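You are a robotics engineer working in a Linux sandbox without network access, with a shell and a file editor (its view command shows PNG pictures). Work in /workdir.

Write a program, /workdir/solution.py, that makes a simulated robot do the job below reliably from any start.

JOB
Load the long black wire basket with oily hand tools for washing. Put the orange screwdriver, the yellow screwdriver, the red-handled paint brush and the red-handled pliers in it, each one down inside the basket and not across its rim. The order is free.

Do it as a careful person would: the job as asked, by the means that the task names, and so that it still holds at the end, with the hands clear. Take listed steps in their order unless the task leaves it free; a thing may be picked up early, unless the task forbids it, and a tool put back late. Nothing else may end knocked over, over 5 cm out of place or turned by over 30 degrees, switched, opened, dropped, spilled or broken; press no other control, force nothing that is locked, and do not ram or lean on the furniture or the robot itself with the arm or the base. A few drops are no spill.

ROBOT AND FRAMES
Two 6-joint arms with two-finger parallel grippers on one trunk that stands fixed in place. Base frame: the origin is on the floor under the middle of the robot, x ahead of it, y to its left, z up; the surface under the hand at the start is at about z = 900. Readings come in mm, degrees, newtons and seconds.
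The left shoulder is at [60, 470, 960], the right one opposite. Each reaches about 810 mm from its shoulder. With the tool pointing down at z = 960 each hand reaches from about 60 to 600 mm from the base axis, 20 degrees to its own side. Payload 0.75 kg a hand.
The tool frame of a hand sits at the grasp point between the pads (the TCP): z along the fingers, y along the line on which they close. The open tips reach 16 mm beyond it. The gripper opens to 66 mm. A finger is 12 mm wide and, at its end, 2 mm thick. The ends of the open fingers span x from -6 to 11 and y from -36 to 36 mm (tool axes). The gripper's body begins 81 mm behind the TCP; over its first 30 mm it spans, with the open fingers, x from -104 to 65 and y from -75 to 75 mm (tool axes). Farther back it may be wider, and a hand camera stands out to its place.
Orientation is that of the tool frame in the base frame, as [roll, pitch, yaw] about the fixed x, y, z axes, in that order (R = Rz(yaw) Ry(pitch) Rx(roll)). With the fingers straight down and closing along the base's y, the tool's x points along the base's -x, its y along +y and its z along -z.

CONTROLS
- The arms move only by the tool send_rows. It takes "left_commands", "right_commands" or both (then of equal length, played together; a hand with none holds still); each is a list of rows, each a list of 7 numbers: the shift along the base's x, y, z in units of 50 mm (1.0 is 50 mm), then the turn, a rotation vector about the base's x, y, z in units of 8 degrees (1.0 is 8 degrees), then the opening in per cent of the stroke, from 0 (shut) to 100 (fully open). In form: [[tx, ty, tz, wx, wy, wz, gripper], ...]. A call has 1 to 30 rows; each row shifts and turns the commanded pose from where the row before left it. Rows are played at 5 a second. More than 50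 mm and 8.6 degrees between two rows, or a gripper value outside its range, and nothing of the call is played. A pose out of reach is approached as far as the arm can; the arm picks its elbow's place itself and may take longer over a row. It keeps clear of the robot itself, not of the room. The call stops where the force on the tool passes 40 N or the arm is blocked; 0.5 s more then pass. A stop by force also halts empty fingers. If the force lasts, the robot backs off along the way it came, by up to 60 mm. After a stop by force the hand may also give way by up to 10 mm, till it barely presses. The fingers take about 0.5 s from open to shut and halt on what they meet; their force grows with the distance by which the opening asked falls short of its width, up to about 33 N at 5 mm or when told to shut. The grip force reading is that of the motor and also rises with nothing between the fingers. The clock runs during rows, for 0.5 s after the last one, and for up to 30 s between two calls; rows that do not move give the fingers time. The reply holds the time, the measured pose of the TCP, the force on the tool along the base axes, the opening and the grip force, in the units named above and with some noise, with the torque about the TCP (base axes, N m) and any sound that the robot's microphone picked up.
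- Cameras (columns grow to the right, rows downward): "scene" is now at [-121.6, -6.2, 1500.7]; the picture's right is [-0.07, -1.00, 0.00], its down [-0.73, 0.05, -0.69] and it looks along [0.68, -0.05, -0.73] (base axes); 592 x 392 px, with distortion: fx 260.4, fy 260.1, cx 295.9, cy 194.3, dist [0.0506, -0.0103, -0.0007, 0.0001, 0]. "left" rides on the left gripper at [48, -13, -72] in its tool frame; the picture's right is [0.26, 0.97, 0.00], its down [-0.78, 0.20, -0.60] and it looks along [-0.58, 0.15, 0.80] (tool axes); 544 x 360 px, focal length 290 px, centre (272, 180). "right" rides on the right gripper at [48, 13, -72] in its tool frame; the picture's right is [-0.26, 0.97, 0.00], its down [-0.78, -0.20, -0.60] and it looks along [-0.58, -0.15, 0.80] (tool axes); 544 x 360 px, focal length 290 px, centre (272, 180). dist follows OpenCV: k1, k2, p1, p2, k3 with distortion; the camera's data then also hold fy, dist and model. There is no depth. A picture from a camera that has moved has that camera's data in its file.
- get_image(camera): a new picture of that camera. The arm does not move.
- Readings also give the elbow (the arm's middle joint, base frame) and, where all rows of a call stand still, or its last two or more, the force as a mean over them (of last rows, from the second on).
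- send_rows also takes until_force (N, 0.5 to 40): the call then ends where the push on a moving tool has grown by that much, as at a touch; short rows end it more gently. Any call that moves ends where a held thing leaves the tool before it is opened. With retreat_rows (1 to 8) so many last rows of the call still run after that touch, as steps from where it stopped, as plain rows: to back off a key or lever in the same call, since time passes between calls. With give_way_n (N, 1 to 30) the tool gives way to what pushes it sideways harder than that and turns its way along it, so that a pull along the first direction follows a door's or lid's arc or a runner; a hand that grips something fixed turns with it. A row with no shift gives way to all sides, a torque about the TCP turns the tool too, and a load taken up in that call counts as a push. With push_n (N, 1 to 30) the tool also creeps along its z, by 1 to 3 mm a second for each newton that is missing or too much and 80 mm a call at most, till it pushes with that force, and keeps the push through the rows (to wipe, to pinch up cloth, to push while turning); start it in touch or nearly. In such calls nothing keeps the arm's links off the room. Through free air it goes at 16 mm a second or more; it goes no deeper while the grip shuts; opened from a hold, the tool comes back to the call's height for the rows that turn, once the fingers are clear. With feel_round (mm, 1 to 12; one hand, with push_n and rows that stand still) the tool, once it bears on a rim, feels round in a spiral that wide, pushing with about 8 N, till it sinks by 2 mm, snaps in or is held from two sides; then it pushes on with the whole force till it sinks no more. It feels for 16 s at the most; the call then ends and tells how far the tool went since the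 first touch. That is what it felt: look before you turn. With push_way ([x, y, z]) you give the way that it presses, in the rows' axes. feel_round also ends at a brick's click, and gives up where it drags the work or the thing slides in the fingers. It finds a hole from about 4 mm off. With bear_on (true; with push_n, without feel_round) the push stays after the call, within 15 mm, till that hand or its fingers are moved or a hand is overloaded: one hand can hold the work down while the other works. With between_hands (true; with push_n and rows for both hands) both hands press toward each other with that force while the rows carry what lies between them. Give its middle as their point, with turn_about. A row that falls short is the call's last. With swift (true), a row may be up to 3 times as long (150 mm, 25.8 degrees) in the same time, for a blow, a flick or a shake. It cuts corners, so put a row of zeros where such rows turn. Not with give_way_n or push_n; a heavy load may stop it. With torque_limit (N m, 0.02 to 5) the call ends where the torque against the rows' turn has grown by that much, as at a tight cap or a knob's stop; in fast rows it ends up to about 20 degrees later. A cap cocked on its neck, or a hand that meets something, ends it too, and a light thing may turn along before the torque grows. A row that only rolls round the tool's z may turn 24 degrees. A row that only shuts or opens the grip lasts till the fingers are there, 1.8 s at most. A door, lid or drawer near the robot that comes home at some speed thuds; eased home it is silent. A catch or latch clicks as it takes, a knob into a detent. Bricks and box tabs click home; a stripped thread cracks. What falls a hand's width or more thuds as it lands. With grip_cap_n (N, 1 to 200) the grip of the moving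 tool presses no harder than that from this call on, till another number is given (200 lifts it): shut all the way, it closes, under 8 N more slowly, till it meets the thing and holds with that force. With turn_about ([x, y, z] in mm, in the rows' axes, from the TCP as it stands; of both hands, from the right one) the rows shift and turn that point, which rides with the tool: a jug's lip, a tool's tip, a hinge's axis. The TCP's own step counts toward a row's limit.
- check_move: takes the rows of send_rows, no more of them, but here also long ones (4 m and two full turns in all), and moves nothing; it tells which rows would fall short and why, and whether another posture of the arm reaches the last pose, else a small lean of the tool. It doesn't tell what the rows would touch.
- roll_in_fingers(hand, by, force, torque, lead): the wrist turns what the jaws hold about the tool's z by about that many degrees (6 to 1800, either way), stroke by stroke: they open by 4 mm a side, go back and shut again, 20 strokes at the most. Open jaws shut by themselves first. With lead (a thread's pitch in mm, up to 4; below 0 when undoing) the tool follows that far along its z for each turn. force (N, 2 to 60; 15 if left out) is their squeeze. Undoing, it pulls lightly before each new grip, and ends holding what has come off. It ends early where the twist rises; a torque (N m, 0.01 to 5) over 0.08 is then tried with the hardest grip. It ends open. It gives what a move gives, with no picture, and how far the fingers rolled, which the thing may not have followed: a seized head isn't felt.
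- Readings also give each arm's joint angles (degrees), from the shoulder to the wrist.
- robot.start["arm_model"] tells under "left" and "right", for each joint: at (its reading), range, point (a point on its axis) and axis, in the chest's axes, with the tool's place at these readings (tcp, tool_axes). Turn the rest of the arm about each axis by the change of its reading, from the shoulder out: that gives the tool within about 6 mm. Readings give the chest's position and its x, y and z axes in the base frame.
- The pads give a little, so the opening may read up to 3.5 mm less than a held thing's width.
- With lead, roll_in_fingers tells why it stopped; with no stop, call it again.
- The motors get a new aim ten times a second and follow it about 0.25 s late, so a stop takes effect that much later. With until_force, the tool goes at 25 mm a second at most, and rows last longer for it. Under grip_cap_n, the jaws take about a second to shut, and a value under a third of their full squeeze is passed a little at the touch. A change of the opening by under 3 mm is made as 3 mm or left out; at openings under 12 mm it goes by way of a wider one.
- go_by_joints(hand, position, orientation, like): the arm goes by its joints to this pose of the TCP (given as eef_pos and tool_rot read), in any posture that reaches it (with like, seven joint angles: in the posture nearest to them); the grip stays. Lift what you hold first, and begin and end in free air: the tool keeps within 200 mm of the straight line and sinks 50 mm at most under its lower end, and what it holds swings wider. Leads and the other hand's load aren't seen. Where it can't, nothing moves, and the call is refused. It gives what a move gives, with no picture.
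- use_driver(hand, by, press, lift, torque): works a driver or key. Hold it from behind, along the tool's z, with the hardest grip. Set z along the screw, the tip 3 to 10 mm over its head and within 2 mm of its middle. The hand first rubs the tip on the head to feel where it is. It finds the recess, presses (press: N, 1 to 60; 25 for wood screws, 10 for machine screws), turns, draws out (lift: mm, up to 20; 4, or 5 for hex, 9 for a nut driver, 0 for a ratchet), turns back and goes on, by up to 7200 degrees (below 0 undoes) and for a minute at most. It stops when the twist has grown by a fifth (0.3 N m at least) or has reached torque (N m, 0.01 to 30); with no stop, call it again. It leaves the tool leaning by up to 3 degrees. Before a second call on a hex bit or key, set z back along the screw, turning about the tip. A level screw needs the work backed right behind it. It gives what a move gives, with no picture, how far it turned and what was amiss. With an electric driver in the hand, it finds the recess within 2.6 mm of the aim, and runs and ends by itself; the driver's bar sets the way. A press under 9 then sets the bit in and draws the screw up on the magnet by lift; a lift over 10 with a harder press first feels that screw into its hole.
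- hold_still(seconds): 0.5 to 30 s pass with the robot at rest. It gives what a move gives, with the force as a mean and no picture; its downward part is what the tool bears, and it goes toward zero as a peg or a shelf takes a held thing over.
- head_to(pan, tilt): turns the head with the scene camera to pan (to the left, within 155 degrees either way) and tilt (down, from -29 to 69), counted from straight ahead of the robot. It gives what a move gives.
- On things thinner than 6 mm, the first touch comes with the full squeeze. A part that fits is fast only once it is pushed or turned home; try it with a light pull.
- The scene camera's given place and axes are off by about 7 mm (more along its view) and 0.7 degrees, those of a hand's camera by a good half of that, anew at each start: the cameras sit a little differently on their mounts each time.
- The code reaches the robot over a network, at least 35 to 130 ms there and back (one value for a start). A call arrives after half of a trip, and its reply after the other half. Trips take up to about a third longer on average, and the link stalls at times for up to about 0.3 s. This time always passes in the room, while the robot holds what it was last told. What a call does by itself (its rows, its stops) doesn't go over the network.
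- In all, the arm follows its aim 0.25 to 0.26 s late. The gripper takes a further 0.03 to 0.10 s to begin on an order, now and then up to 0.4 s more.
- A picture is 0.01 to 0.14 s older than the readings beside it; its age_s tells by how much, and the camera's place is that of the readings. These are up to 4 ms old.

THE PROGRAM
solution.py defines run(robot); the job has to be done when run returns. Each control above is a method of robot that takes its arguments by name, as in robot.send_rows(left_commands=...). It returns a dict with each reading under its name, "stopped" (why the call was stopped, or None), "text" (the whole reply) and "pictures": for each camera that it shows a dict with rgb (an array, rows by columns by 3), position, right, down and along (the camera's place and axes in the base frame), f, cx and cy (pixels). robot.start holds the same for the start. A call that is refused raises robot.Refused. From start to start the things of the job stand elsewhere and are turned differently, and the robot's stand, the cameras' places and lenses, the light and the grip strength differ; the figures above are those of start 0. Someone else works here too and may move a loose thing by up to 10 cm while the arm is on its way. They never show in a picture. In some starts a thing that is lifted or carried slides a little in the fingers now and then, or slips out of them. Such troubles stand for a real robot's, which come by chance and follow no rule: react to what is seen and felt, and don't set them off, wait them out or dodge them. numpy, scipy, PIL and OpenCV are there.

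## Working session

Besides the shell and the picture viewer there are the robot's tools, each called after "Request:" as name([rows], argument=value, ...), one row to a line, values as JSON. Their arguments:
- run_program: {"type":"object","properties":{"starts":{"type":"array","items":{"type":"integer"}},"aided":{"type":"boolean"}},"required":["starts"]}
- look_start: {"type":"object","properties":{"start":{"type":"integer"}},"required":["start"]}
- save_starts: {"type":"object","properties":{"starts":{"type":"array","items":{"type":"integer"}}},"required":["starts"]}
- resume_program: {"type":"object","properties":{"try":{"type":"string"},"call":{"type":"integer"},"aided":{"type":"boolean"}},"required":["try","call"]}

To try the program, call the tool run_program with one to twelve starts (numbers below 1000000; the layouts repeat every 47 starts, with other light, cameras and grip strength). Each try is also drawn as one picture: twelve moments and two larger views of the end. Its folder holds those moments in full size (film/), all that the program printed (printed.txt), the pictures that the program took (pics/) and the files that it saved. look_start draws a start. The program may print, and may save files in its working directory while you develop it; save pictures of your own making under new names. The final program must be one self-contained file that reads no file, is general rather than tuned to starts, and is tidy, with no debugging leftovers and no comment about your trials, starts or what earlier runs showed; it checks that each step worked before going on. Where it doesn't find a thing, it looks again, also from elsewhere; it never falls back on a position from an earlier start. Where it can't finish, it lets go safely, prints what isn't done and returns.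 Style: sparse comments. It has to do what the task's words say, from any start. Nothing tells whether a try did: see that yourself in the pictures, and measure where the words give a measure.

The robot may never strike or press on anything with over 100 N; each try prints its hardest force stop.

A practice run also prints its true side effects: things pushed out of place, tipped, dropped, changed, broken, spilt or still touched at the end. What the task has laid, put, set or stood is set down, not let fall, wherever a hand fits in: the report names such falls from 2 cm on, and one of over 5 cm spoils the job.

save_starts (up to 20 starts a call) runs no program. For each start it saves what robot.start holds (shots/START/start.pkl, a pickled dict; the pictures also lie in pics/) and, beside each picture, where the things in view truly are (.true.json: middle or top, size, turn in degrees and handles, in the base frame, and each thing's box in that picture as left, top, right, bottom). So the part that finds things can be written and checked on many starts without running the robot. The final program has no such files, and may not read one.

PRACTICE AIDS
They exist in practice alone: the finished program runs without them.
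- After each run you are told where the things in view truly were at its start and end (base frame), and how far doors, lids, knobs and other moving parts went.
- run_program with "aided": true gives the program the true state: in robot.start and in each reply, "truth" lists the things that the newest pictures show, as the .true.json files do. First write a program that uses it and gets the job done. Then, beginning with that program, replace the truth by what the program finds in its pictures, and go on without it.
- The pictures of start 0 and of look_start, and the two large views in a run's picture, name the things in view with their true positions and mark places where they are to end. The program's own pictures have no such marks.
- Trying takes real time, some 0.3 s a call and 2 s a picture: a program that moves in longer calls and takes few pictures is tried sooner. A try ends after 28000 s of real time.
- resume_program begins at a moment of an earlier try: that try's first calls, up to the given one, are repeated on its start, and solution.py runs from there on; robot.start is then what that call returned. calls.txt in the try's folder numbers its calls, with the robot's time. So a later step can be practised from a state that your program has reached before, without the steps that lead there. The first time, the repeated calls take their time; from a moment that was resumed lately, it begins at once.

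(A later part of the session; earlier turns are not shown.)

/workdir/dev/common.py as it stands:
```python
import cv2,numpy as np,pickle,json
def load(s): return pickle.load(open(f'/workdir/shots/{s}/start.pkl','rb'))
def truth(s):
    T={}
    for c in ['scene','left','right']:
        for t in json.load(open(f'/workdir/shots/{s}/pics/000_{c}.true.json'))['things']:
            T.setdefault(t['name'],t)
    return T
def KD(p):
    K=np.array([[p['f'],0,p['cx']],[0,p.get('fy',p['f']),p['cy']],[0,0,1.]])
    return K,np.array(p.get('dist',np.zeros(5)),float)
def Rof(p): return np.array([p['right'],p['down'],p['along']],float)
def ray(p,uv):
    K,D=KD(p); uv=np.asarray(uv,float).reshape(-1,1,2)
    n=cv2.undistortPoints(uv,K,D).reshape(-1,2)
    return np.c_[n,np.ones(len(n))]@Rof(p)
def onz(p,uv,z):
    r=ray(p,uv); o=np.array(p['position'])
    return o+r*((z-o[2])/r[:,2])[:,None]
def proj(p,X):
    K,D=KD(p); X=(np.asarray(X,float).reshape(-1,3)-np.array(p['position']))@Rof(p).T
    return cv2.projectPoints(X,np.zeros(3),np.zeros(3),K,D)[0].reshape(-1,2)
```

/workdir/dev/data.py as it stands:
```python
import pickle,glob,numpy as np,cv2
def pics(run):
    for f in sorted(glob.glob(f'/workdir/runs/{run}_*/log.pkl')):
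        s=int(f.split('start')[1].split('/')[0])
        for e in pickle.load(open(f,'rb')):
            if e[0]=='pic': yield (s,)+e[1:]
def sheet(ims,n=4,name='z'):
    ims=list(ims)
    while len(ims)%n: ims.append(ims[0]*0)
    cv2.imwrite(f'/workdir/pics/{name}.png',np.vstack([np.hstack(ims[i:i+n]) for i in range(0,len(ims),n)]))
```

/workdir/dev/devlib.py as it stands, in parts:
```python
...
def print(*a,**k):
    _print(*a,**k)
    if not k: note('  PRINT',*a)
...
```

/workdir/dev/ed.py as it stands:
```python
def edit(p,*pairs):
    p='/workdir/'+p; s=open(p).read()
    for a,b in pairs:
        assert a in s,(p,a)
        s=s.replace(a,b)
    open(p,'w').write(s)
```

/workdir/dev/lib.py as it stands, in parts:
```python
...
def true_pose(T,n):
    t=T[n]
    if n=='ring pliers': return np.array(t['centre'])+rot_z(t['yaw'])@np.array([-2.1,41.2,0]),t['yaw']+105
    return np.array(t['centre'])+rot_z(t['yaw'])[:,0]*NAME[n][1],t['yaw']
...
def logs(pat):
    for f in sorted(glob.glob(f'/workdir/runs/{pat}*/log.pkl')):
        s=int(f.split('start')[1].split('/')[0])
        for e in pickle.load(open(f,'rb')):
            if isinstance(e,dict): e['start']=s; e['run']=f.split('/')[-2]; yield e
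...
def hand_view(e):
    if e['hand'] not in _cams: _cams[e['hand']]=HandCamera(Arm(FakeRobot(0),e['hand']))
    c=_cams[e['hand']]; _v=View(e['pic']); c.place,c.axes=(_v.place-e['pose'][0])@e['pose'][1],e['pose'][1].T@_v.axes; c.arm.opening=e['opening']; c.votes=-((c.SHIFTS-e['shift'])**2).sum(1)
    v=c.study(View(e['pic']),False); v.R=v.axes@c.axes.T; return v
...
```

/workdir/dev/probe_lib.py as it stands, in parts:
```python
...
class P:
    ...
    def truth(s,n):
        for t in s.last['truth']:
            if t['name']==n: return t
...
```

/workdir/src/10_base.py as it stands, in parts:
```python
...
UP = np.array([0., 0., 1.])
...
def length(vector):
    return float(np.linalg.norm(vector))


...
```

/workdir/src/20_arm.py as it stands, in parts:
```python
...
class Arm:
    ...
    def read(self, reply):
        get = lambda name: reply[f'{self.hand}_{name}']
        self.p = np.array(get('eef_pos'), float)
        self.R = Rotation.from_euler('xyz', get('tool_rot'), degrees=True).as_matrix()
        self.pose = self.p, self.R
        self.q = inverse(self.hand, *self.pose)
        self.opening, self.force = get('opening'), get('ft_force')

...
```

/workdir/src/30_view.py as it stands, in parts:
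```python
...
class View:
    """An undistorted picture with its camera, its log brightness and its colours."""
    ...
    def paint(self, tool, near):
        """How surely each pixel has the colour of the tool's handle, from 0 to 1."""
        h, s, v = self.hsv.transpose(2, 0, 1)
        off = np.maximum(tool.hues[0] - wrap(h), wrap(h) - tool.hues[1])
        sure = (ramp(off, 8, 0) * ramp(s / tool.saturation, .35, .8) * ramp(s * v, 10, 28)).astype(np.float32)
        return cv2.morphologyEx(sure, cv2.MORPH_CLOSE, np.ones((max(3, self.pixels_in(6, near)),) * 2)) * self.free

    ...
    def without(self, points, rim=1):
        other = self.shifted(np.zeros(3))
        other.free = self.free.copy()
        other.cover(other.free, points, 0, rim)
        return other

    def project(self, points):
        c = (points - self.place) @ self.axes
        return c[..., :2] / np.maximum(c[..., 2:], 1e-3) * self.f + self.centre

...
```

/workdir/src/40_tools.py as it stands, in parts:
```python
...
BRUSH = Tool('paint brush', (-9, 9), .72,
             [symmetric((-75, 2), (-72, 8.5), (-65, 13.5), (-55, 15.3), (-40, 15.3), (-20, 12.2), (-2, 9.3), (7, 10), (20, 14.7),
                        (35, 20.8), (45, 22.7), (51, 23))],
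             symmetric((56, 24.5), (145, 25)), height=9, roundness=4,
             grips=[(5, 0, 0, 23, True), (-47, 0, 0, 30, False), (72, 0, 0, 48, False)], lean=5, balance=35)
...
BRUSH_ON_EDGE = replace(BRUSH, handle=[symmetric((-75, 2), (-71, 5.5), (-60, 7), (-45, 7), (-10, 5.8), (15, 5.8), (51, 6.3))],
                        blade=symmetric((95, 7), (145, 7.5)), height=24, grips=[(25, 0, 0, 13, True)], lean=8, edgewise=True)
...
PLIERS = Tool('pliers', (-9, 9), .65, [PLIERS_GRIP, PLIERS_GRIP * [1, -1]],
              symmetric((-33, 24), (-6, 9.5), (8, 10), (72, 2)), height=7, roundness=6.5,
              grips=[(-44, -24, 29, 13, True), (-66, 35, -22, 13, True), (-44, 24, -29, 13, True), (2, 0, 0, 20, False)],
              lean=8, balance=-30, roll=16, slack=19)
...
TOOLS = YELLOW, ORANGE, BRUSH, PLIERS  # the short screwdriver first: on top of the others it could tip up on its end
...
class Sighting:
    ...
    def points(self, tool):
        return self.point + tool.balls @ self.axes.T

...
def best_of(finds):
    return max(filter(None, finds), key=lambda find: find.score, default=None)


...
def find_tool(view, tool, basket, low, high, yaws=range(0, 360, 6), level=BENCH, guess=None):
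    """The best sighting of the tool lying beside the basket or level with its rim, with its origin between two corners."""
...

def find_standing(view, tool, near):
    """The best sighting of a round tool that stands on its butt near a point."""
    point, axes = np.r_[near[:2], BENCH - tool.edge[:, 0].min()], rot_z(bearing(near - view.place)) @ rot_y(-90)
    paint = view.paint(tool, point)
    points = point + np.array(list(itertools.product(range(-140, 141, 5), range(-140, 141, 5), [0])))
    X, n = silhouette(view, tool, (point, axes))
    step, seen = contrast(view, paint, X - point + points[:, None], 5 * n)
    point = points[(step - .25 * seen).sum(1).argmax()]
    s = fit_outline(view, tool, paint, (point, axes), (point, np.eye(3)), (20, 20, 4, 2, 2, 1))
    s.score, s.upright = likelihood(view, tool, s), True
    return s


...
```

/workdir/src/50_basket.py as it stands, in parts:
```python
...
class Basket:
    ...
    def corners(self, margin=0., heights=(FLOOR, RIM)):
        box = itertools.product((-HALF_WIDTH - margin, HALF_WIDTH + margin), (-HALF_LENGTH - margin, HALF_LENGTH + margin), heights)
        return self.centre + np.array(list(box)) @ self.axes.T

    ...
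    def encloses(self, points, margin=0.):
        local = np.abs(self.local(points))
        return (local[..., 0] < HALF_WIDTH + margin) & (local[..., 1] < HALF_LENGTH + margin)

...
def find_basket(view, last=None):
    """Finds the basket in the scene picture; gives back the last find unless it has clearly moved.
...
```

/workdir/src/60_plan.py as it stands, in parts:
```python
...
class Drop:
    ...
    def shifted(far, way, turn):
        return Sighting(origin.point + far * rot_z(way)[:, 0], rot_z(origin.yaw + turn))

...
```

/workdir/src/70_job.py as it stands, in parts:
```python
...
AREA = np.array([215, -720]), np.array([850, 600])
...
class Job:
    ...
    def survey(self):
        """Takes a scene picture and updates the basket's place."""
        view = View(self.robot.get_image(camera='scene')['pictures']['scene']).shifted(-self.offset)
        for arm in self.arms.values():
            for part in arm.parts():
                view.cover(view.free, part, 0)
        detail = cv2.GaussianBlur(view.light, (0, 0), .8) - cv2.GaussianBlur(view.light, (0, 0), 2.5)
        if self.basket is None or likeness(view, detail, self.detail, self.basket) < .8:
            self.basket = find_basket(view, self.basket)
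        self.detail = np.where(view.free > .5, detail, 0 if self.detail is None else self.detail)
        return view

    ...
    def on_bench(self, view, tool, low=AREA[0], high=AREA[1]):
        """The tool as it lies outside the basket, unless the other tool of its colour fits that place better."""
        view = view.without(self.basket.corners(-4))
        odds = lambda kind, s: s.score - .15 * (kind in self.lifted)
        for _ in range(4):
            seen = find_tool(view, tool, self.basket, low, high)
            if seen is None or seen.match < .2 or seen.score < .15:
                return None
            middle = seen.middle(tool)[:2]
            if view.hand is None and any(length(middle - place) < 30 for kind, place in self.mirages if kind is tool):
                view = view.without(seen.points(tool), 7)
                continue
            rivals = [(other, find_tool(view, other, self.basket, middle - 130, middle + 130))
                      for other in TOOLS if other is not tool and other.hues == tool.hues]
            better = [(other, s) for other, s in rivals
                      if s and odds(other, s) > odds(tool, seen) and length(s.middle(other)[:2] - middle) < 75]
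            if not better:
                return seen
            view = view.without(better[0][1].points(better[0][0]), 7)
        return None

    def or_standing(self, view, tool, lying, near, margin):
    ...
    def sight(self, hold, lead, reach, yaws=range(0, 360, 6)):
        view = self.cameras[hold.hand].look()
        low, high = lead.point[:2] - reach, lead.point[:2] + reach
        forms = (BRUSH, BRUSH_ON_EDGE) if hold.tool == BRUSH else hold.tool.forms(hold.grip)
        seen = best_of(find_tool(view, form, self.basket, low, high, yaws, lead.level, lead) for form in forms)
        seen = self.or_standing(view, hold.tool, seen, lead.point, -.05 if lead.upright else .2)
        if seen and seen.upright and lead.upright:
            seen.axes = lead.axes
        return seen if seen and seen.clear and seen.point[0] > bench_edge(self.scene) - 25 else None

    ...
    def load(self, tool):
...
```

Request:
save_starts(starts=[36,37,38,39,40,41,42,43,44,45,46,1028,1075,1122,1169,1216,1263,1310,1357,1404])

```text
shots/36: start.pkl, pics/000_scene.true.json, pics/000_right.true.json, pics/000_left.true.json
shots/37: start.pkl, pics/000_scene.true.json, pics/000_right.true.json, pics/000_left.true.json
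shots/38: start.pkl, pics/000_scene.true.json, pics/000_right.true.json, pics/000_left.true.json
shots/39: start.pkl, pics/000_scene.true.json, pics/000_right.true.json, pics/000_left.true.json
shots/40: start.pkl, pics/000_scene.true.json, pics/000_right.true.json, pics/000_left.true.json
shots/41: start.pkl, pics/000_scene.true.json, pics/000_right.true.json, pics/000_left.true.json
shots/42: start.pkl, pics/000_scene.true.json, pics/000_right.true.json, pics/000_left.true.json
shots/43: start.pkl, pics/000_scene.true.json, pics/000_right.true.json, pics/000_left.true.json
shots/44: start.pkl, pics/000_scene.true.json, pics/000_right.true.json, pics/000_left.true.json
shots/45: start.pkl, pics/000_scene.true.json, pics/000_right.true.json, pics/000_left.true.json
shots/46: start.pkl, pics/000_scene.true.json, pics/000_right.true.json, pics/000_left.true.json
shots/1028: start.pkl, pics/000_scene.true.json, pics/000_right.true.json, pics/000_left.true.json
shots/1075: start.pkl, pics/000_scene.true.json, pics/000_right.true.json, pics/000_left.true.json
shots/1122: start.pkl, pics/000_scene.true.json, pics/000_right.true.json, pics/000_left.true.json
shots/1169: start.pkl, pics/000_scene.true.json, pics/000_right.true.json, pics/000_left.true.json
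shots/1216: start.pkl, pics/000_scene.true.json, pics/000_right.true.json, pics/000_left.true.json
shots/1263: start.pkl, pics/000_scene.true.json, pics/000_right.true.json, pics/000_left.true.json
shots/1310: start.pkl, pics/000_scene.true.json, pics/000_right.true.json, pics/000_left.true.json
shots/1357: start.pkl, pics/000_scene.true.json, pics/000_right.true.json, pics/000_left.true.json
shots/1404: start.pkl, pics/000_scene.true.json, pics/000_right.true.json, pics/000_left.true.json
```

```bash
cd /workdir && sed -i 's/^import glob,multiprocessing as mp/import glob,json,multiprocessing as mp/' dev/t_twin.py && time python3 dev/t_twin.py
```

```text
paint brush 156 own [0.8 0.9 1.  1.4 1.6 1.7] twin [-1.  -1.  -1.  -1.   0.   0.1] margin [1.  1.3 1.9 2.2 2.4 2.6] twin plain 0.0 dist [  0.   0. 214. 222.]
   5 5 [1.0, 0.69, 0.49, 1.0, 0.02, 0.52, 0.17, 188.89, 0.0] [290. 251.]
   193 5 [1.0, 0.69, 0.49, 1.0, -0.18, 0.39, 0.07, 188.66, 0.0] [290. 251.]
   99 5 [1.19, 0.77, 0.59, 1.0, -0.03, 0.49, 0.14, 187.58, 0.0] [290. 251.]
   240 5 [1.22, 0.77, 0.62, 1.0, -0.07, 0.46, 0.12, 188.43, 0.0] [290. 251.]
   191 3 [1.57, 0.87, 0.88, 1.0, 0.11, 0.47, 0.07, 222.15, 0.0] [374. 211.]
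   238 3 [1.6, 0.92, 0.86, 1.0, 0.06, 0.44, 0.06, 216.57, 0.0] [374. 211.]
   44 44 [1.54, 0.91, 0.8, 1.0, -0.01, 0.56, 0.13, 216.71, 0.0] [354. 268.]
   237 2 [1.56, 0.94, 0.8, 1.0, -0.02, 0.36, 0.07, 190.01, 0.0] [409. 354.]
   144 3 [1.63, 0.91, 0.9, 1.0, 0.01, 0.38, 0.07, 218.1, 0.0] [374. 211.]
   11 11 [0.75, 0.62, 0.33, 1.0, -1.0, 0.0, 0.0, 0.0, 0.0] [358. 292.]
   214 26 [0.77, 0.62, 0.34, 1.0, -1.0, 0.0, 0.0, 0.0, 0.0] [315. 283.]
   101 7 [0.84, 0.65, 0.41, 1.0, -1.0, 0.0, 0.0, 0.0, 0.0] [352. 324.]
   188 0 [0.86, 0.6, 0.5, 1.0, -1.0, 0.0, 0.0, 0.0, 0.0] [426. 271.]
   194 6 [0.88, 0.57, 0.52, 1.0, -1.0, 0.0, 0.0, 0.0, 0.0] [477. 294.]
   146 5 [0.9, 0.66, 0.42, 1.0, -1.0, 0.0, 0.0, 0.0, 0.0] [290. 251.]
   12 12 [0.91, 0.67, 0.42, 1.0, -1.0, 0.0, 0.0, 0.0, 0.0] [325. 400.]
pliers 155 own [0.5 0.5 0.7 1.2 1.5 1.6] twin [0.2 0.3 0.5 0.8 1.  1. ] margin [-0.5 -0.3 -0.   0.4  0.7  1.1] twin plain 0.15 dist [39. 43. 45. 47.]
   1263 41 [0.53, 0.51, 0.15, 1.0, 1.02, 0.75, 0.56, 38.75, 1.0] [ 700. -597.]
   1310 41 [0.61, 0.54, 0.24, 1.0, 1.03, 0.77, 0.58, 38.36, 1.0] [ 700. -597.]
   21 21 [0.57, 0.48, 0.25, 1.0, 0.98, 0.72, 0.54, 38.98, 1.0] [ 633. -513.]
   1075 41 [0.69, 0.58, 0.21, 1.0, 0.99, 0.74, 0.53, 37.69, 1.0] [ 700. -597.]
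   162 21 [0.63, 0.56, 0.26, 1.0, 0.91, 0.7, 0.5, 37.43, 1.0] [ 633. -513.]
   41 41 [0.79, 0.63, 0.37, 1.0, 1.01, 0.75, 0.53, 38.19, 1.0] [ 700. -598.]
   1357 41 [0.69, 0.54, 0.35, 1.0, 0.88, 0.7, 0.51, 38.38, 1.0] [ 700. -597.]
   192 4 [0.53, 0.63, 0.17, 0.96, 0.73, 0.6, 0.42, 43.33, 0.0] [ 632. -418.]
   1404 41 [0.77, 0.6, 0.34, 1.0, 0.95, 0.73, 0.52, 37.37, 1.0] [ 700. -597.]
   4 4 [0.48, 0.61, 0.13, 0.91, 0.6, 0.61, 0.29, 45.45, 0.0] [ 632. -418.]
   239 4 [0.62, 0.65, 0.19, 0.95, 0.7, 0.69, 0.34, 45.78, 0.0] [ 632. -418.]
   241 6 [0.8, 0.69, 0.29, 1.0, 0.87, 0.69, 0.48, 36.94, 1.0] [ 605. -465.]
   1028 41 [0.9, 0.63, 0.41, 1.0, 0.95, 0.73, 0.51, 39.94, 1.0] [ 700. -597.]
   43 43 [0.78, 0.63, 0.27, 1.0, 0.83, 0.65, 0.48, 36.81, 1.0] [ 733. -572.]
   100 6 [0.69, 0.6, 0.29, 1.0, 0.71, 0.6, 0.42, 37.31, 1.0] [ 605. -465.]
   209 21 [0.86, 0.59, 0.42, 1.0, 0.88, 0.68, 0.49, 37.53, 1.0] [ 633. -513.]
real	3m18.068s
user	6m7.011s
sys	0m14.804s
```

```bash
cd /workdir && ls -d runs/05[2-6]* | tr '\n' ' ' && cat > dev/t_twin2.py <<'E'
import os
os.environ['OMP_NUM_THREADS']='1'; os.environ['OPENBLAS_NUM_THREADS']='1'
exec(open('/workdir/dev/lib.py').read())
import multiprocessing as mp
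cv2.setNumThreads(1)
f2=lambda s:(round(float(s.score),2),round(float(s.match),2),round(float(s.seen),2),round(float(s.fill),2)) if s else (-1,0,0,0)
def one(run):
    out=[]
    for e in logs(run):
        if e['kind']=='hand' and e['by']=='sight' and e['basket']:
            v=hand_view(e); b=Basket(*e['basket'])
            for name,own in (('paint brush',BRUSH),('ring pliers',PLIERS)):
                t=e['truth'].get(name)
                if not t: continue
                c=np.array(t['centre'],float)
                if length(c[:2]-e['pose'][0][:2])>170 or c[2]>935 or b.encloses(c): continue
                h=e['pose'][0][2]-900
                if h<70 and e['n']%3: continue
                lo,hi=c[:2]-170,c[:2]+170
                out.append((e['run'],e['n'],own.name,round(h),c[2],f2(find_tool(v,BRUSH,b,lo,hi)),f2(find_tool(v,BRUSH_ON_EDGE,b,lo,hi)),f2(find_tool(v,PLIERS,b,lo,hi))))
    return out
if __name__=='__main__':
    rs=[d.split('/')[-1] for d in sorted(glob.glob('/workdir/runs/05[2-6]*'))]
    with mp.Pool(2) as p: R=sum(p.map(one,rs,1),[])
    pickle.dump(R,open('/workdir/dev/twin2.pkl','wb'))
    for n in ('paint brush','pliers'):
      for edge in (0,1):
        X=[r for r in R if r[2]==n and (r[4]>915)==edge]
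        if not X: continue
        A=np.array([[r[5][0],r[6][0],r[7][0]] for r in X])
        print(n,'edge' if edge else 'flat',len(A)); 
        for i,k in enumerate(('as brush','as edge','as pliers')): print('   ',k,np.percentile(A[:,i],[0,5,25,50,75,95,100]).round(2).tolist())
        X.sort(key=lambda r:(r[7][0]-(0 if n!='pliers' else max(r[5][0],r[6][0])))*(1 if n=='pliers' else -1))
        for r in X[:8]: print('  ',r)
E
time python3 dev/t_twin2.py
```

```text
runs/052_start215 runs/052_start257 runs/052_start260 runs/052_start263 runs/052_start264 runs/052_start265 runs/052_start266 runs/052_start267 runs/053_start266 runs/054_start266 runs/055_start268 runs/055_start269 runs/055_start270 runs/055_start282 runs/055_start283 runs/055_start284 runs/055_start285 runs/055_start286 runs/055_start287 runs/055_start288 runs/055_start289 runs/055_start290 runs/056_start283 runs/056_start284 runs/056_start291 runs/056_start292 runs/056_start293 runs/056_start294 runs/056_start295 runs/056_start296 runs/056_start297 runs/056_start298 runs/056_start299 runs/056_start300 paint brush flat 154
    as brush [-1.0, 1.09, 1.29, 1.42, 1.52, 1.67, 1.73]
    as edge [-1.0, 0.41, 0.52, 0.58, 0.64, 0.89, 0.97]
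    as pliers [-1.0, -1.0, -1.0, 0.17, 0.24, 0.34, 0.42]
   ('052_start264', 153, 'paint brush', 38, np.float64(908.0), (1.11, 0.93, 0.67, 0.51), (0.84, 0.72, 0.58, 0.48), (0.42, 0.54, 0.37, 0.25))
   ('056_start283', 183, 'paint brush', 16, np.float64(908.0), (1.26, 1.0, 0.75, 0.64), (0.67, 0.66, 0.45, 0.41), (0.39, 0.55, 0.4, 0.2))
   ('056_start300', 246, 'paint brush', 5, np.float64(908.0), (1.29, 0.97, 0.68, 0.7), (0.79, 0.67, 0.52, 0.5), (0.37, 0.51, 0.41, 0.2))
   ('052_start263', 216, 'paint brush', 38, np.float64(908.0), (1.27, 0.99, 0.67, 0.67), (0.58, 0.59, 0.56, 0.33), (0.36, 0.54, 0.38, 0.18))
   ('056_start293', 216, 'paint brush', 15, np.float64(908.0), (1.31, 0.99, 0.69, 0.7), (0.67, 0.67, 0.54, 0.37), (0.36, 0.5, 0.39, 0.2))
   ('056_start299', 205, 'paint brush', 98, np.float64(908.0), (1.06, 0.86, 0.77, 0.42), (0.77, 0.58, 0.76, 0.46), (0.36, 0.47, 0.58, 0.19))
   ('052_start257', 171, 'paint brush', 18, np.float64(908.0), (1.3, 0.98, 0.7, 0.71), (0.65, 0.65, 0.51, 0.38), (0.34, 0.51, 0.4, 0.18))
   ('052_start263', 345, 'paint brush', 37, np.float64(908.0), (1.39, 1.0, 0.7, 0.67), (0.64, 0.6, 0.58, 0.37), (0.34, 0.49, 0.42, 0.19))
paint brush edge 32
    as brush [-1.0, -1.0, 0.26, 0.38, 0.59, 1.09, 1.15]
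    as edge [-1.0, -0.25, 0.47, 0.86, 1.62, 1.79, 1.8]
    as pliers [-1.0, -1.0, -0.15, 0.27, 0.39, 0.44, 0.49]
   ('054_start266', 21, 'paint brush', 190, np.float64(924.0), (0.39, 0.36, 0.86, 0.28), (1.52, 0.96, 1.0, 0.81), (0.49, 0.56, 0.6, 0.25))
   ('052_start266', 207, 'paint brush', 192, np.float64(924.0), (0.26, 0.29, 1.0, 0.29), (1.65, 0.95, 0.96, 0.83), (0.46, 0.53, 0.63, 0.24))
   ('052_start266', 272, 'paint brush', 192, np.float64(924.0), (0.32, 0.3, 0.84, 0.28), (1.55, 0.97, 0.99, 0.84), (0.43, 0.5, 0.69, 0.23))
   ('054_start266', 31, 'paint brush', 106, np.float64(924.0), (0.56, 0.52, 0.78, 0.37), (1.63, 1.0, 0.71, 0.82), (0.42, 0.43, 0.8, 0.26))
   ('054_start266', 36, 'paint brush', 66, np.float64(924.0), (0.69, 0.6, 0.68, 0.43), (1.43, 0.98, 0.52, 0.72), (0.42, 0.41, 0.74, 0.31))
   ('052_start266', 244, 'paint brush', 189, np.float64(924.0), (0.37, 1.0, 0.14, 0.07), (0.45, 1.0, 0.19, 0.15), (0.41, 1.0, 0.1, 0.09))
   ('052_start266', 314, 'paint brush', 183, np.float64(924.0), (0.24, 0.3, 1.0, 0.27), (1.8, 1.0, 0.96, 0.88), (0.4, 0.47, 0.72, 0.22))
   ('052_start266', 548, 'paint brush', 185, np.float64(924.0), (0.27, 0.31, 1.0, 0.27), (1.79, 1.0, 0.97, 0.87), (0.4, 0.47, 0.71, 0.21))
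pliers flat 110
    as brush [-1.0, 0.07, 0.22, 0.28, 0.33, 0.41, 0.55]
    as edge [-1.0, 0.4, 0.61, 0.75, 0.83, 0.94, 1.01]
    as pliers [-1.0, 0.71, 1.09, 1.3, 1.44, 1.6, 1.66]
   ('052_start265', 119, 'pliers', 101, np.float64(906.0), (0.47, 1.0, 0.15, 0.11), (0.6, 0.9, 0.21, 0.21), (0.59, 1.0, 0.14, 0.15))
   ('052_start265', 96, 'pliers', 60, np.float64(906.0), (-1, 0, 0, 0), (-1, 0, 0, 0), (-1, 0, 0, 0))
   ('056_start284', 278, 'pliers', 176, np.float64(906.0), (0.28, 0.52, 0.39, 0.11), (0.78, 0.93, 0.42, 0.34), (0.78, 0.89, 0.41, 0.32))
   ('052_start265', 153, 'pliers', 59, np.float64(906.0), (0.36, 0.55, 0.25, 0.21), (0.34, 0.65, 0.25, 0.15), (0.41, 0.83, 0.19, 0.11))
   ('056_start284', 303, 'pliers', 16, np.float64(906.0), (-1, 0, 0, 0), (0.29, 0.6, 0.3, 0.1), (0.39, 0.83, 0.23, 0.12))
   ('052_start265', 114, 'pliers', 187, np.float64(906.0), (0.03, 0.29, 0.93, 0.08), (0.76, 0.61, 0.91, 0.42), (0.9, 0.93, 0.55, 0.38))
   ('055_start290', 215, 'pliers', 188, np.float64(906.0), (0.36, 0.51, 0.5, 0.18), (0.95, 0.95, 0.52, 0.45), (1.09, 0.96, 0.55, 0.47))
   ('056_start284', 284, 'pliers', 95, np.float64(906.0), (0.27, 0.5, 0.33, 0.12), (0.74, 0.97, 0.37, 0.3), (0.89, 0.87, 0.41, 0.31))
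real	1m47.272s
user	3m21.591s
sys	0m3.417s
```

```bash
cd /workdir && cat > dev/t_twin3.py <<'E'
exec(open('/workdir/dev/lib.py').read())
f2=lambda s:(s.point[:2].round().tolist(),round(float(s.score),2),round(float(s.match),2),round(float(s.seen),2),round(float(s.fill),2)) if s else None
b=None;k=0
for e in logs('052_start266'):
    if e['kind']=='hand' and e['basket']: b=Basket(*e['basket'])
    if e['kind']=='scene' and b:
        t=e['truth']['paint brush']; c=np.array(t['centre'],float)
        if c[2]>915 and c[2]<935 and not b.encloses(c):
            k+=1
            if k%4: continue
            v=View(e['pic']); v.free=e['free'].astype(np.float32); v=v.without(b.corners(-4))
            print(e['n'],c,'brush',f2(find_tool(v,BRUSH,b,c[:2]-130,c[:2]+130)),'pliers',f2(find_tool(v,PLIERS,b,c[:2]-130,c[:2]+130)))
E
time python3 dev/t_twin3.py
```

```text
222 [345. 339. 924.] brush ([322.0, 370.0], 1.28, 0.7, 0.89, 0.73) pliers None
249 [345. 339. 924.] brush ([322.0, 370.0], 1.1, 0.63, 1.0, 0.69) pliers None
274 [345. 339. 924.] brush ([323.0, 369.0], 1.13, 0.64, 1.0, 0.69) pliers None
297 [345. 339. 924.] brush ([323.0, 369.0], 1.12, 0.65, 1.0, 0.69) pliers None
326 [345. 339. 924.] brush ([322.0, 369.0], 1.12, 0.64, 1.0, 0.69) pliers None
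377 [345. 339. 924.] brush ([322.0, 370.0], 1.09, 0.63, 1.0, 0.69) pliers None
404 [345. 339. 924.] brush ([322.0, 369.0], 1.12, 0.65, 1.0, 0.69) pliers None
434 [345. 339. 924.] brush ([320.0, 371.0], 1.29, 0.75, 0.84, 0.74) pliers None
458 [345. 339. 924.] brush ([320.0, 371.0], 1.29, 0.73, 0.79, 0.71) pliers None
482 [345. 339. 924.] brush ([323.0, 370.0], 1.08, 0.63, 1.0, 0.69) pliers None
505 [345. 339. 924.] brush ([322.0, 370.0], 1.1, 0.63, 1.0, 0.69) pliers None
528 [345. 339. 924.] brush ([322.0, 370.0], 1.09, 0.62, 1.0, 0.68) pliers None
550 [345. 339. 924.] brush ([323.0, 369.0], 1.11, 0.64, 1.0, 0.69) pliers None
real	0m6.052s
user	0m6.012s
sys	0m0.288s
```

```bash
cd /workdir && python3 - <<'E'
import sys
sys.path.insert(0,'/workdir/dev'); from ed import edit
edit('src/40_tools.py',('''def find_standing(view, tool, near):''','''def without_pliers(view, basket, low, high):
    """The picture with the pliers blanked out: one of their handles looks much like that of the brush."""
    seen = find_tool(view, PLIERS, basket, low - 130, high + 130)
    return view.without(seen.points(PLIERS), 7) if seen and seen.score > (.55 if view.hand else .4) else view


def find_standing(view, tool, near):'''))
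edit('src/70_job.py',('''        """The tool as it lies outside the basket, unless the other tool of its colour fits that place better."""
        view = view.without(self.basket.corners(-4))
        odds = lambda kind, s: s.score - .15 * (kind in self.lifted)
        for _ in range(4):
            seen = find_tool(view, tool, self.basket, low, high)
            if seen is None or seen.match < .2 or seen.score < .15:
                return None
            middle = seen.middle(tool)[:2]
            if view.hand is None and any(length(middle - place) < 30 for kind, place in self.mirages if kind is tool):
                view = view.without(seen.points(tool), 7)
                continue
            rivals = [(other, find_tool(view, other, self.basket, middle - 130, middle + 130))
                      for other in TOOLS if other is not tool and other.hues == tool.hues]
            better = [(other, s) for other, s in rivals
                      if s and odds(other, s) > odds(tool, seen) and length(s.middle(other)[:2] - middle) < 75]
            if not better:
                return seen
            view = view.without(better[0][1].points(better[0][0]), 7)
        return None
''','''        """The tool as it lies outside the basket, passing over the places where a hand has looked for it in vain."""
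        view = view.without(self.basket.corners(-4))
        if tool == BRUSH:
            view = without_pliers(view, self.basket, low, high)
        for _ in range(4):
            seen = find_tool(view, tool, self.basket, low, high)
            if seen is None or seen.match < .2 or seen.score < .15:
                return None
            if view.hand or all(length(seen.middle(tool)[:2] - place) > 30 for kind, place in self.mirages if kind is tool):
                return seen
            view = view.without(seen.points(tool), 7)
        return None
'''),('''        forms = (BRUSH, BRUSH_ON_EDGE) if hold.tool == BRUSH else hold.tool.forms(hold.grip)
''','''        forms = hold.tool.forms(hold.grip)
        if hold.tool == BRUSH:
            view, forms = without_pliers(view, self.basket, low, high), (BRUSH, BRUSH_ON_EDGE)
'''))
E
cat > dev/t_twin4.py <<'E'
import os
os.environ['OMP_NUM_THREADS']='1'; os.environ['OPENBLAS_NUM_THREADS']='1'
exec(open('/workdir/dev/lib.py').read())
import glob,json,multiprocessing as mp
cv2.setNumThreads(1)
f2=lambda s:(s.point[:2].round().tolist(),round(float(s.score),2),round(float(s.match),2),round(float(s.seen),2),round(float(s.fill),2),bool(s.plain)) if s else None
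def one(s):
    st=pickle.load(open(f'/workdir/shots/{s}/start.pkl','rb')); T=common.truth(s)
    v=View(st['pictures']['scene'])
    b=find_basket(v); v=v.shifted(-b.centre*UP); b=replace(b,centre=b.centre*[1,1,0])
    j=object.__new__(Job); j.basket=b; j.mirages=[]; j.lifted=set()
    msg=[]
    br,pl=j.on_bench(v,BRUSH),j.on_bench(v,PLIERS)
    for name,tool,x in (('paint brush',BRUSH,br),('ring pliers',PLIERS,pl)):
        if name not in T: msg.append((name,'not in truth',f2(x))); continue
        if x is None or length(x.point[:2]-true_pose(T,name)[0][:2])>75: msg.append((name,'WRONG',f2(x),T[name]['centre']))
    if br:
        w=v.without(br.points(BRUSH),9); x=j.on_bench(w,BRUSH)
        if x and x.score>.5: msg.append(('brush gone',f2(x)))
        if pl:
            w=w.without(pl.points(PLIERS),9)
            for t in (BRUSH,PLIERS):
                x=j.on_bench(w,t)
                if x and x.score>.5: msg.append(('both gone',t.name,f2(x)))
    return s,msg
if __name__=='__main__':
    ss=sorted(int(d.split('/')[-1]) for d in glob.glob('/workdir/shots/*'))
    with mp.Pool(2) as p:
        for s,m in p.imap(one,ss):
            if m: print(s,s%47,m,flush=True)
    print('done',len(ss))
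E
time python3 dev/t_twin4.py
```

```text
37 37 [('ring pliers', 'WRONG', None, [637.0, -529.0, 906.0])]
1263 41 [('brush gone', ([777.0, -597.0], 1.02, 0.75, 1.0, 0.57, True))]
done 156
real	6m22.735s
user	12m3.578s
sys	0m21.440s
```

```bash
cd /workdir && grep -n -i "stop\|force" runs/058_start46/calls.txt | grep -v "until_force" | cut -c1-220 | head -20; sed -n 1,3p runs/058_start46/calls.txt | cut -c1-200; cat src/20_arm.py
```

```text
1 2.8 s send_rows
2 5.5 s send_rows
3 5.5 s get_image

# ---------------------------------------------------------------- arms

UPPER_ARM, FOREARM, WRIST_TO_TCP, CRANK = 305.9, 300., 199.7, 11.31
JOINT_RANGE = np.array([[-100, -70, 2, -120, 12, -165], [100, 68, 170, 120, 122, 165]])  # for planning
JOINT_STOPS = np.array([[-172, -101, 26, -172, -102, -172], [172, 68.7, 175, 172, 123.5, 172]])  # no command goes beyond these


def shoulder(hand):
    return np.array([60., 470. * SIDE[hand], 960.])


def stretch(hand, p, R):
    return np.linalg.norm(p - R[:, 2] * WRIST_TO_TCP - shoulder(hand), axis=-1)


def within_reach(hand, p, R, limit=586):
    """The pose, drawn level toward the shoulder as far as is needed."""
    d = p - R[:, 2] * WRIST_TO_TCP - shoulder(hand)
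    room = np.sqrt(max(limit ** 2 - d[2] ** 2, 1))
    return p - d * [1, 1, 0] * max(0, 1 - room / np.hypot(d[0], d[1])), R


def hand_points(opening):
    """Points along the edges of the gripper and its cameras, in tool axes."""
    y = opening / 2
    edges = ([(-4, y + 2, 16.5), (-24, y + 28, -40), (-24, y + 28, -81), (-20, 75, -81), (27, 75, -81), (32, y + 28, -81),
              (32, y + 28, -40), (9, y + 2, 16.5)],
             [(35, 34, -66), (65, 34, -66), (65, 34, -100)], [(-30, 21, -96), (-104, 21, -96), (-104, 21, -135)],
             [(30, 30, -130), (30, 30, -200)], [(-30, 30, -140), (-30, 30, -200)])
    half = np.vstack([np.linspace(a, b, int(length(np.subtract(b, a)) / 14) + 2) for edge in edges for a, b in zip(edge, edge[1:])])
    return np.unique(np.vstack([half, half * [1, -1, 1]]), axis=0)


def droop(load, swing):
    """How far the points of a load, given from the TCP, may sink if it swings in the fingers by that angle."""
    return np.radians(swing) * np.hypot(load[..., 0], load[..., 1])


def forward(hand, q):
    s = -SIDE[hand]
    fore = rot_z(s * q[0]) @ rot_y(q[1] + q[2])
    R = fore @ rot_z(s * q[3]) @ rot_y(q[4]) @ rot_z(s * q[5])
    elbow = shoulder(hand) + rot_z(s * q[0]) @ rot_y(q[1] + CRANK)[:, 2] * UPPER_ARM
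    return elbow + fore[:, 2] * FOREARM + R[:, 2] * WRIST_TO_TCP, R


def inverse(hand, p, R):
    s = -SIDE[hand]
    d = p - R[:, 2] * WRIST_TO_TCP - shoulder(hand)
    bend = np.arccos(np.clip((d @ d - UPPER_ARM ** 2 - FOREARM ** 2) / (2 * UPPER_ARM * FOREARM), -1, 1))
    rise = np.arctan2(np.hypot(d[0], d[1]), d[2]) - np.arctan2(FOREARM * np.sin(bend), UPPER_ARM + FOREARM * np.cos(bend))
    heading, rise, bend = np.degrees([np.arctan2(d[1], d[0]), rise, bend])
    M = (rot_z(heading) @ rot_y(rise + bend)).T @ R
    wrist = np.degrees([s * np.arctan2(M[1, 2], M[0, 2]), np.arccos(np.clip(M[2, 2], -1, 1)), s * np.arctan2(M[2, 1], -M[2, 0])])
    return np.array([s * heading, rise - CRANK, bend + CRANK, *wrist])


def reachable(hand, p, R, limit=592):
    if stretch(hand, p, R) > limit:
        return False
    q = inverse(hand, p, R)
    return bool(np.all(q > JOINT_RANGE[0]) and np.all(q < JOINT_RANGE[1]))


def line(a, b, step, turn=6.):
    (p0, R0), (p1, R1) = a, b
    w = turn_between(R0, R1)
    n = max(1, int(np.ceil(max(length(p1 - p0) / step, length(w) / turn))))
    return [(p0 + (p1 - p0) * k / n, rotation(w * k / n) @ R0) for k in range(1, n + 1)]


class Arm:
    """One arm, commanded ahead of its target by the lag that friction leaves in each joint."""

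    def __init__(self, robot, hand):
        self.robot, self.hand = robot, hand
        self.lag = np.array([[-.4, 0., -.26, .2, -.2, -.3], [.05, 1.7, 1., .6, .35, .15]])  # turning forward, backward
        self.grip = 100.
        self.load = np.zeros((0, 3))
        self.way_out = None
        self.read(robot.start)
        self.command = self.pose

    def read(self, reply):
        get = lambda name: reply[f'{self.hand}_{name}']
        self.p = np.array(get('eef_pos'), float)
        self.R = Rotation.from_euler('xyz', get('tool_rot'), degrees=True).as_matrix()
        self.pose = self.p, self.R
        self.q = inverse(self.hand, *self.pose)
        self.opening, self.force = get('opening'), get('ft_force')

    @property
    def holding(self):
        return len(self.load) > 0 and self.opening > 3.5

    def adrift(self, reason):
        """From now on the load may hang any way round the line between the pads."""
        self.load = np.vstack([self.load @ rot_y(swing) for swing in range(0, 360, 20)])
        return Adrift(reason)

    def send(self, poses):
        poses = [pose for a, b in zip([self.command, *poses], poses) for pose in line(a, b, 48, 8.3)]
        for i in range(0, len(poses), 30):
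            rows, start = [], self.command
            for p, R in poses[i:i + 30]:
                rows.append([*map(float, (p - self.command[0]) / 50), *map(float, turn_between(self.command[1], R) / 8), self.grip])
                self.command = p, R
            try:
                reply = self.robot.send_rows(**{f'{self.hand}_commands': rows})
            except self.robot.Refused as refusal:
                self.command = start
                raise Trouble(f'a move was refused: {refusal}') from refusal
            self.read(reply)
            if reply['stopped'] or 'out of reach' in reply['text']:
                self.command = self.pose
                reason = reply['stopped'] or 'the hand has not got to where it was sent'
                raise self.adrift(reason) if 'left the tool' in reason else Blocked(reason)

    def follow(self, path, learn=True, keen=6.):
        q, start = self.q, self.q
        lag = q - inverse(self.hand, *self.command)
        run = np.zeros(6)
        poses = []
        for pose in path:
            step = inverse(self.hand, *pose) - q
            q = q + step
            lag = np.clip(lag - keen * step, *self.lag)
            run = np.where(run * step > 0, run + step, step)
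            poses.append(forward(self.hand, np.clip(q - lag, *JOINT_STOPS)))
        self.send(poses)
        if learn:
            lag = self.q - inverse(self.hand, *self.command)
            moved = (np.abs(run) > 1) | ((self.q - start) * np.sign(run) > .15)
            ahead = np.where(moved & (run > 0), lag, np.minimum(self.lag[0], lag))
            behind = np.where(moved & (run < 0), lag, np.maximum(self.lag[1], lag))
            self.lag = np.array([np.minimum(ahead, behind - .1), behind]).clip(-4, 4)

    def glide(self, path):
        """Follows a path through free air. Near full stretch friction reads as a large force, so a stop there is not final."""
        for _ in range(4):
            try:
                return self.follow(path)
            except Blocked:
                if stretch(self.hand, *self.pose) < 555:
                    raise
                path = path[np.argmin([length(p - self.p) for p, _ in path]):]
        self.follow(path)

    def move(self, p, R=None, step=30., within=None):
        target = np.array(p, float), self.R if R is None else R
        self.follow(line(self.pose, target, step))
        for _ in range(3 if within else 0):
            if length(self.p - target[0]) < within:
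                break
            self.follow([target], keen=12.)

    def parts(self):
        """Clouds of points whose hulls hold the hand, the two links and the load."""
        base, wrist = shoulder(self.hand), self.p - self.R[:, 2] * WRIST_TO_TCP
        elbow = base + rot_z(-SIDE[self.hand] * self.q[0]) @ rot_y(self.q[1] + CRANK)[:, 2] * UPPER_ARM
        links = [np.vstack([a + 65 * STAR, b + 65 * STAR]) for a, b in ((base, elbow), (elbow, wrist))]
        return links + [self.p + (points[:, None] + 12 * STAR).reshape(-1, 3) @ self.R.T
                        for points in (hand_points(self.opening), self.load)]

    def lowest(self, p, R, swing=0.):
        load = self.load @ R.T
        return p[2] + np.r_[hand_points(self.opening) @ R[2], load[:, 2] - droop(load, swing)].min()

    def aloft(self, p, R):
        """The pose, raised until the hand and its load are clear of everything on the bench."""
        return within_reach(self.hand, p + UP * max(0, TRAVEL - 4 - self.lowest(p, R, 22)), R, 588)

    def swing(self, p, R):
        """Moves through free air by turning each joint evenly."""
        turns = inverse(self.hand, p, R) - self.q
        at = lambda t: self.aloft(*forward(self.hand, self.q + turns * t))
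        coarse = [at(t) for t in np.linspace(0, 1, 21)]
        need = max(max(length(b[0] - a[0]) / 36, length(turn_between(a[1], b[1])) / 7) for a, b in zip(coarse, coarse[1:]))
        t = np.linspace(0, 1, int(need * 26) + 3)[1:]
        self.glide(line(self.pose, coarse[0], 25) + [at(s) for s in t - np.sin(2 * np.pi * t) / 22])

    def set_opening(self, opening):
        self.grip = float(np.clip(opening / .66, 0, 100))
        try:
            self.send([self.command] * 2)
        except Blocked:  # the fingertips have pressed on the bench, and the hand has given way
            self.send([self.command] * 2)

    def let_go(self, opening):
        self.load = self.load[:0]
        self.set_opening(opening)
        self.send([self.command] * 3)

    def back_out(self):
        if self.way_out is not None:
            self.glide(line(self.pose, self.way_out, 15))
            self.way_out = None

    def park(self):
        p, R = np.array([200, 600 * SIDE[self.hand], 1180.]), rot_z(40 * SIDE[self.hand]) @ DOWN
        if length(self.p - p) > 40:
            self.swing(p, R)

    def touch_down(self, p, R, way, expected):
        """Advances from p in small steps until the fingers stop sinking; above the expected height that may be friction."""
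        step = np.clip(length(p - shoulder(self.hand)) / 125, 1.5, 3)  # the arm is stiffer close in
        stalled = 0
        for z in np.arange(p[2] - step, expected - 28, -step):
            before = self.pose
            try:
                self.follow([(p + way * (z - p[2]) / way[2], R)], learn=False)
            except Blocked:
                if before[0][2] > expected + 10:
                    raise
                return self.move(*before, step=6)
            stalled = stalled + 1 if before[0][2] - self.p[2] < .4 * step else 0
            behind = (self.p[2] - z) / step
            if (stalled >= 2 and behind > 1.5 + 2.2 * ramp(self.p[2] - expected, 3, 7)) or (stalled and self.force[2] > 28):
                return self.follow([self.pose], learn=False)
        raise Trouble('the bench was not felt')
```

```bash
cd /workdir && cat > dev/t_twin5.py <<'E'
exec(open('/workdir/dev/lib.py').read())
f2=lambda s:(s.point[:2].round().tolist(),round(s.yaw),round(float(s.score),2),round(float(s.match),2),round(float(s.seen),2),round(float(s.fill),2),bool(s.plain)) if s else None
ims=[]
for s in (37,1263,1310):
    st=pickle.load(open(f'/workdir/shots/{s}/start.pkl','rb')); T=common.truth(s)
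    v=View(st['pictures']['scene'])
    b=find_basket(v); v=v.shifted(-b.centre*UP); b=replace(b,centre=b.centre*[1,1,0]); v=v.without(b.corners(-4))
    c=np.array(T['ring pliers']['centre'],float)
    print(s,true_pose(T,'ring pliers'),f2(find_tool(v,PLIERS,b,AREA[0]-130,AREA[1]+130)),f2(find_tool(v,PLIERS,b,*AREA)),f2(find_tool(v,PLIERS,b,c[:2]-70,c[:2]+70)))
    u,w=v.project(c[None])[0].astype(int)
    im=st['pictures']['scene']['rgb'][...,::-1][w-40:w+40,u-50:u+50]; p=(v.paint(PLIERS,c)[w-40:w+40,u-50:u+50]*255).astype(np.uint8)
    ims+= [cv2.resize(np.ascontiguousarray(x),None,fx=4,fy=4,interpolation=cv2.INTER_CUBIC) for x in (im,cv2.cvtColor(p,cv2.COLOR_GRAY2BGR))]
sheet(ims,2)
E
python3 dev/t_twin5.py
```

```text
37 (array([ 653.8, -491.3,  906. ]), 78.0) None None None
1263 (array([ 687.3, -557.7,  906. ]), 120.0) ([193.0, 714.0], 81, 0.53, 0.7, 0.57, 0.19, False) ([708.0, -554.0], 122, 0.54, 0.51, 1.0, 0.15, False) ([709.0, -554.0], 122, 0.53, 0.51, 1.0, 0.15, False)
1310 (array([ 687.3, -557.7,  906. ]), 120.0) ([725.0, -567.0], 122, 0.62, 0.54, 1.0, 0.24, False) ([725.0, -567.0], 122, 0.61, 0.54, 1.0, 0.24, False) ([725.0, -567.0], 122, 0.61, 0.54, 1.0, 0.24, False)
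```

View /workdir/pics/z.png

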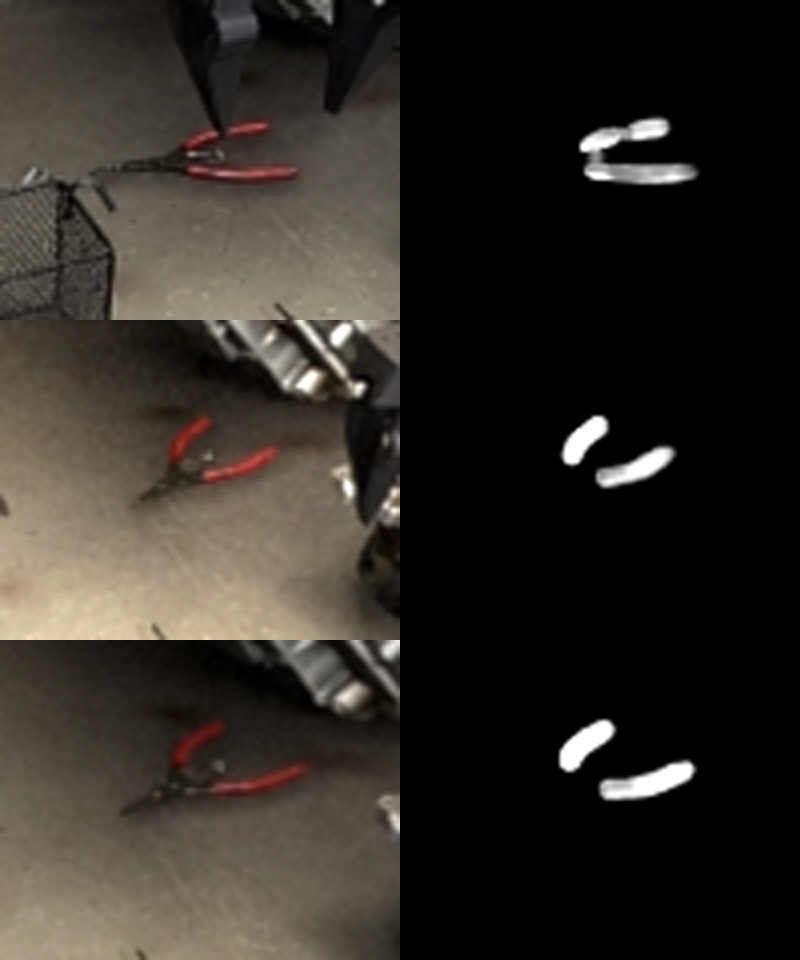

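```bash
cd /workdir && python3 - <<'E'
import sys
sys.path.insert(0,'/workdir/dev'); from ed import edit
edit('src/40_tools.py',('''def without_pliers(view, basket, low, high):
    """The picture with the pliers blanked out: one of their handles looks much like that of the brush."""
    seen = find_tool(view, PLIERS, basket, low - 130, high + 130)
    return view.without(seen.points(PLIERS), 7) if seen and seen.score > (.55 if view.hand else .4) else view
''','''def find_lying(view, forms, basket, low, high, *hints):
    """The best sighting of any of a tool's forms. A handle of the pliers looks much like the brush's and is passed over."""
    find = lambda picture: best_of(find_tool(picture, form, basket, low, high, *hints) for form in forms)
    seen = find(view)
    if seen and BRUSH in forms:
        pliers = find_tool(view, PLIERS, basket, seen.point[:2] - 150, seen.point[:2] + 150)
        if pliers and pliers.score > (.55 if view.hand else .3):
            return find(view.without(pliers.points(PLIERS), 7))
    return seen
'''))
edit('src/70_job.py',('''        if tool == BRUSH:
            view = without_pliers(view, self.basket, low, high)
        for _ in range(4):
            seen = find_tool(view, tool, self.basket, low, high)
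''','''        for _ in range(4):
            seen = find_lying(view, [tool], self.basket, low, high)
'''),('''        forms = hold.tool.forms(hold.grip)
        if hold.tool == BRUSH:
            view, forms = without_pliers(view, self.basket, low, high), (BRUSH, BRUSH_ON_EDGE)
        seen = best_of(find_tool(view, form, self.basket, low, high, yaws, lead.level, lead) for form in forms)
''','''        forms = (BRUSH, BRUSH_ON_EDGE) if hold.tool == BRUSH else hold.tool.forms(hold.grip)
        seen = find_lying(view, forms, self.basket, low, high, yaws, lead.level, lead)
'''))
E
(time python3 dev/t_twin4.py) 2>&1 | tail -20
```

```text
37 37 [('ring pliers', 'WRONG', None, [637.0, -529.0, 906.0])]
done 156

real	4m34.761s
user	8m36.797s
sys	0m15.417s
```

```bash
cd /workdir && cat > dev/t_twin6.py <<'E'
import os
os.environ['OMP_NUM_THREADS']='1'; os.environ['OPENBLAS_NUM_THREADS']='1'
exec(open('/workdir/dev/lib.py').read())
import json,multiprocessing as mp
cv2.setNumThreads(1)
f2=lambda s:(s.point[:2].round().tolist(),round(s.yaw),round(float(s.score),2),round(float(s.match),2),round(float(s.seen),2),round(float(s.fill),2),bool(s.clear),s.edgewise) if s else None
def pic(d,n):
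    c=json.load(open(f'/workdir/runs/{d}/pics/{n}.json')); c['rgb']=cv2.imread(f'/workdir/runs/{d}/pics/{n}.png')[...,::-1].copy(); return c
F=(BRUSH,BRUSH_ON_EDGE)
def one(run):
    out=[]
    for e in logs(run):
        if e['kind']=='hand' and e['by']=='sight' and e['basket']:
            v=hand_view(e); b=Basket(*e['basket'])
            for name in ('paint brush','ring pliers'):
                t=e['truth'].get(name)
                if not t: continue
                c=np.array(t['centre'],float); h=e['pose'][0][2]-900
                if length(c[:2]-e['pose'][0][:2])>170 or c[2]>935 or b.encloses(c) or (h<140 and (name!='paint brush' or e['n']%3)): continue
                lo,hi=c[:2]-170,c[:2]+170
                old=best_of(find_tool(v,f,b,lo,hi) for f in F); new=find_lying(v,F,b,lo,hi)
                out.append((e['run'],e['n'],name,f2(old),f2(new)))
    return out
if __name__=='__main__':
    b=Basket(np.array([495.,-80,0]),0)
    for n in ('274_right','280_right','285_right'):
        v=View(pic('058_start41',n)); v.hand=(v.place,np.eye(3)); c=np.array([760.,-600])
        print(n,'old',f2(best_of(find_tool(v,f,b,c-170,c+170) for f in F)),'new',f2(find_lying(v,F,b,c-170,c+170)))
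    rs=[d.split('/')[-1] for d in sorted(glob.glob('/workdir/runs/05[2-6]*'))]
    with mp.Pool(2) as p: R=sum(p.map(one,rs,1),[])
    B=[r for r in R if r[2]=='paint brush']; P=[r for r in R if r[2]!='paint brush']
    print('brush',len(B),'changed',[r for r in B if r[3]!=r[4]])
    print('pliers',len(P),'taken as brush before',sum(bool(r[3] and r[3][6]) for r in P),'now',[r for r in P if r[4] and r[4][6]])
E
time python3 dev/t_twin6.py
```

```text
274_right old ([741.0, -574.0], 134, 1.08, 0.8, 1.0, 0.53, True, True) new None
280_right old ([741.0, -574.0], 134, 1.09, 0.8, 1.0, 0.53, True, True) new None
285_right old ([769.0, -629.0], -38, 1.02, 1.0, 0.55, 0.47, True, True) new None
brush 152 changed []
pliers 38 taken as brush before 37 now []
real	1m32.522s
user	2m52.015s
sys	0m2.117s
```

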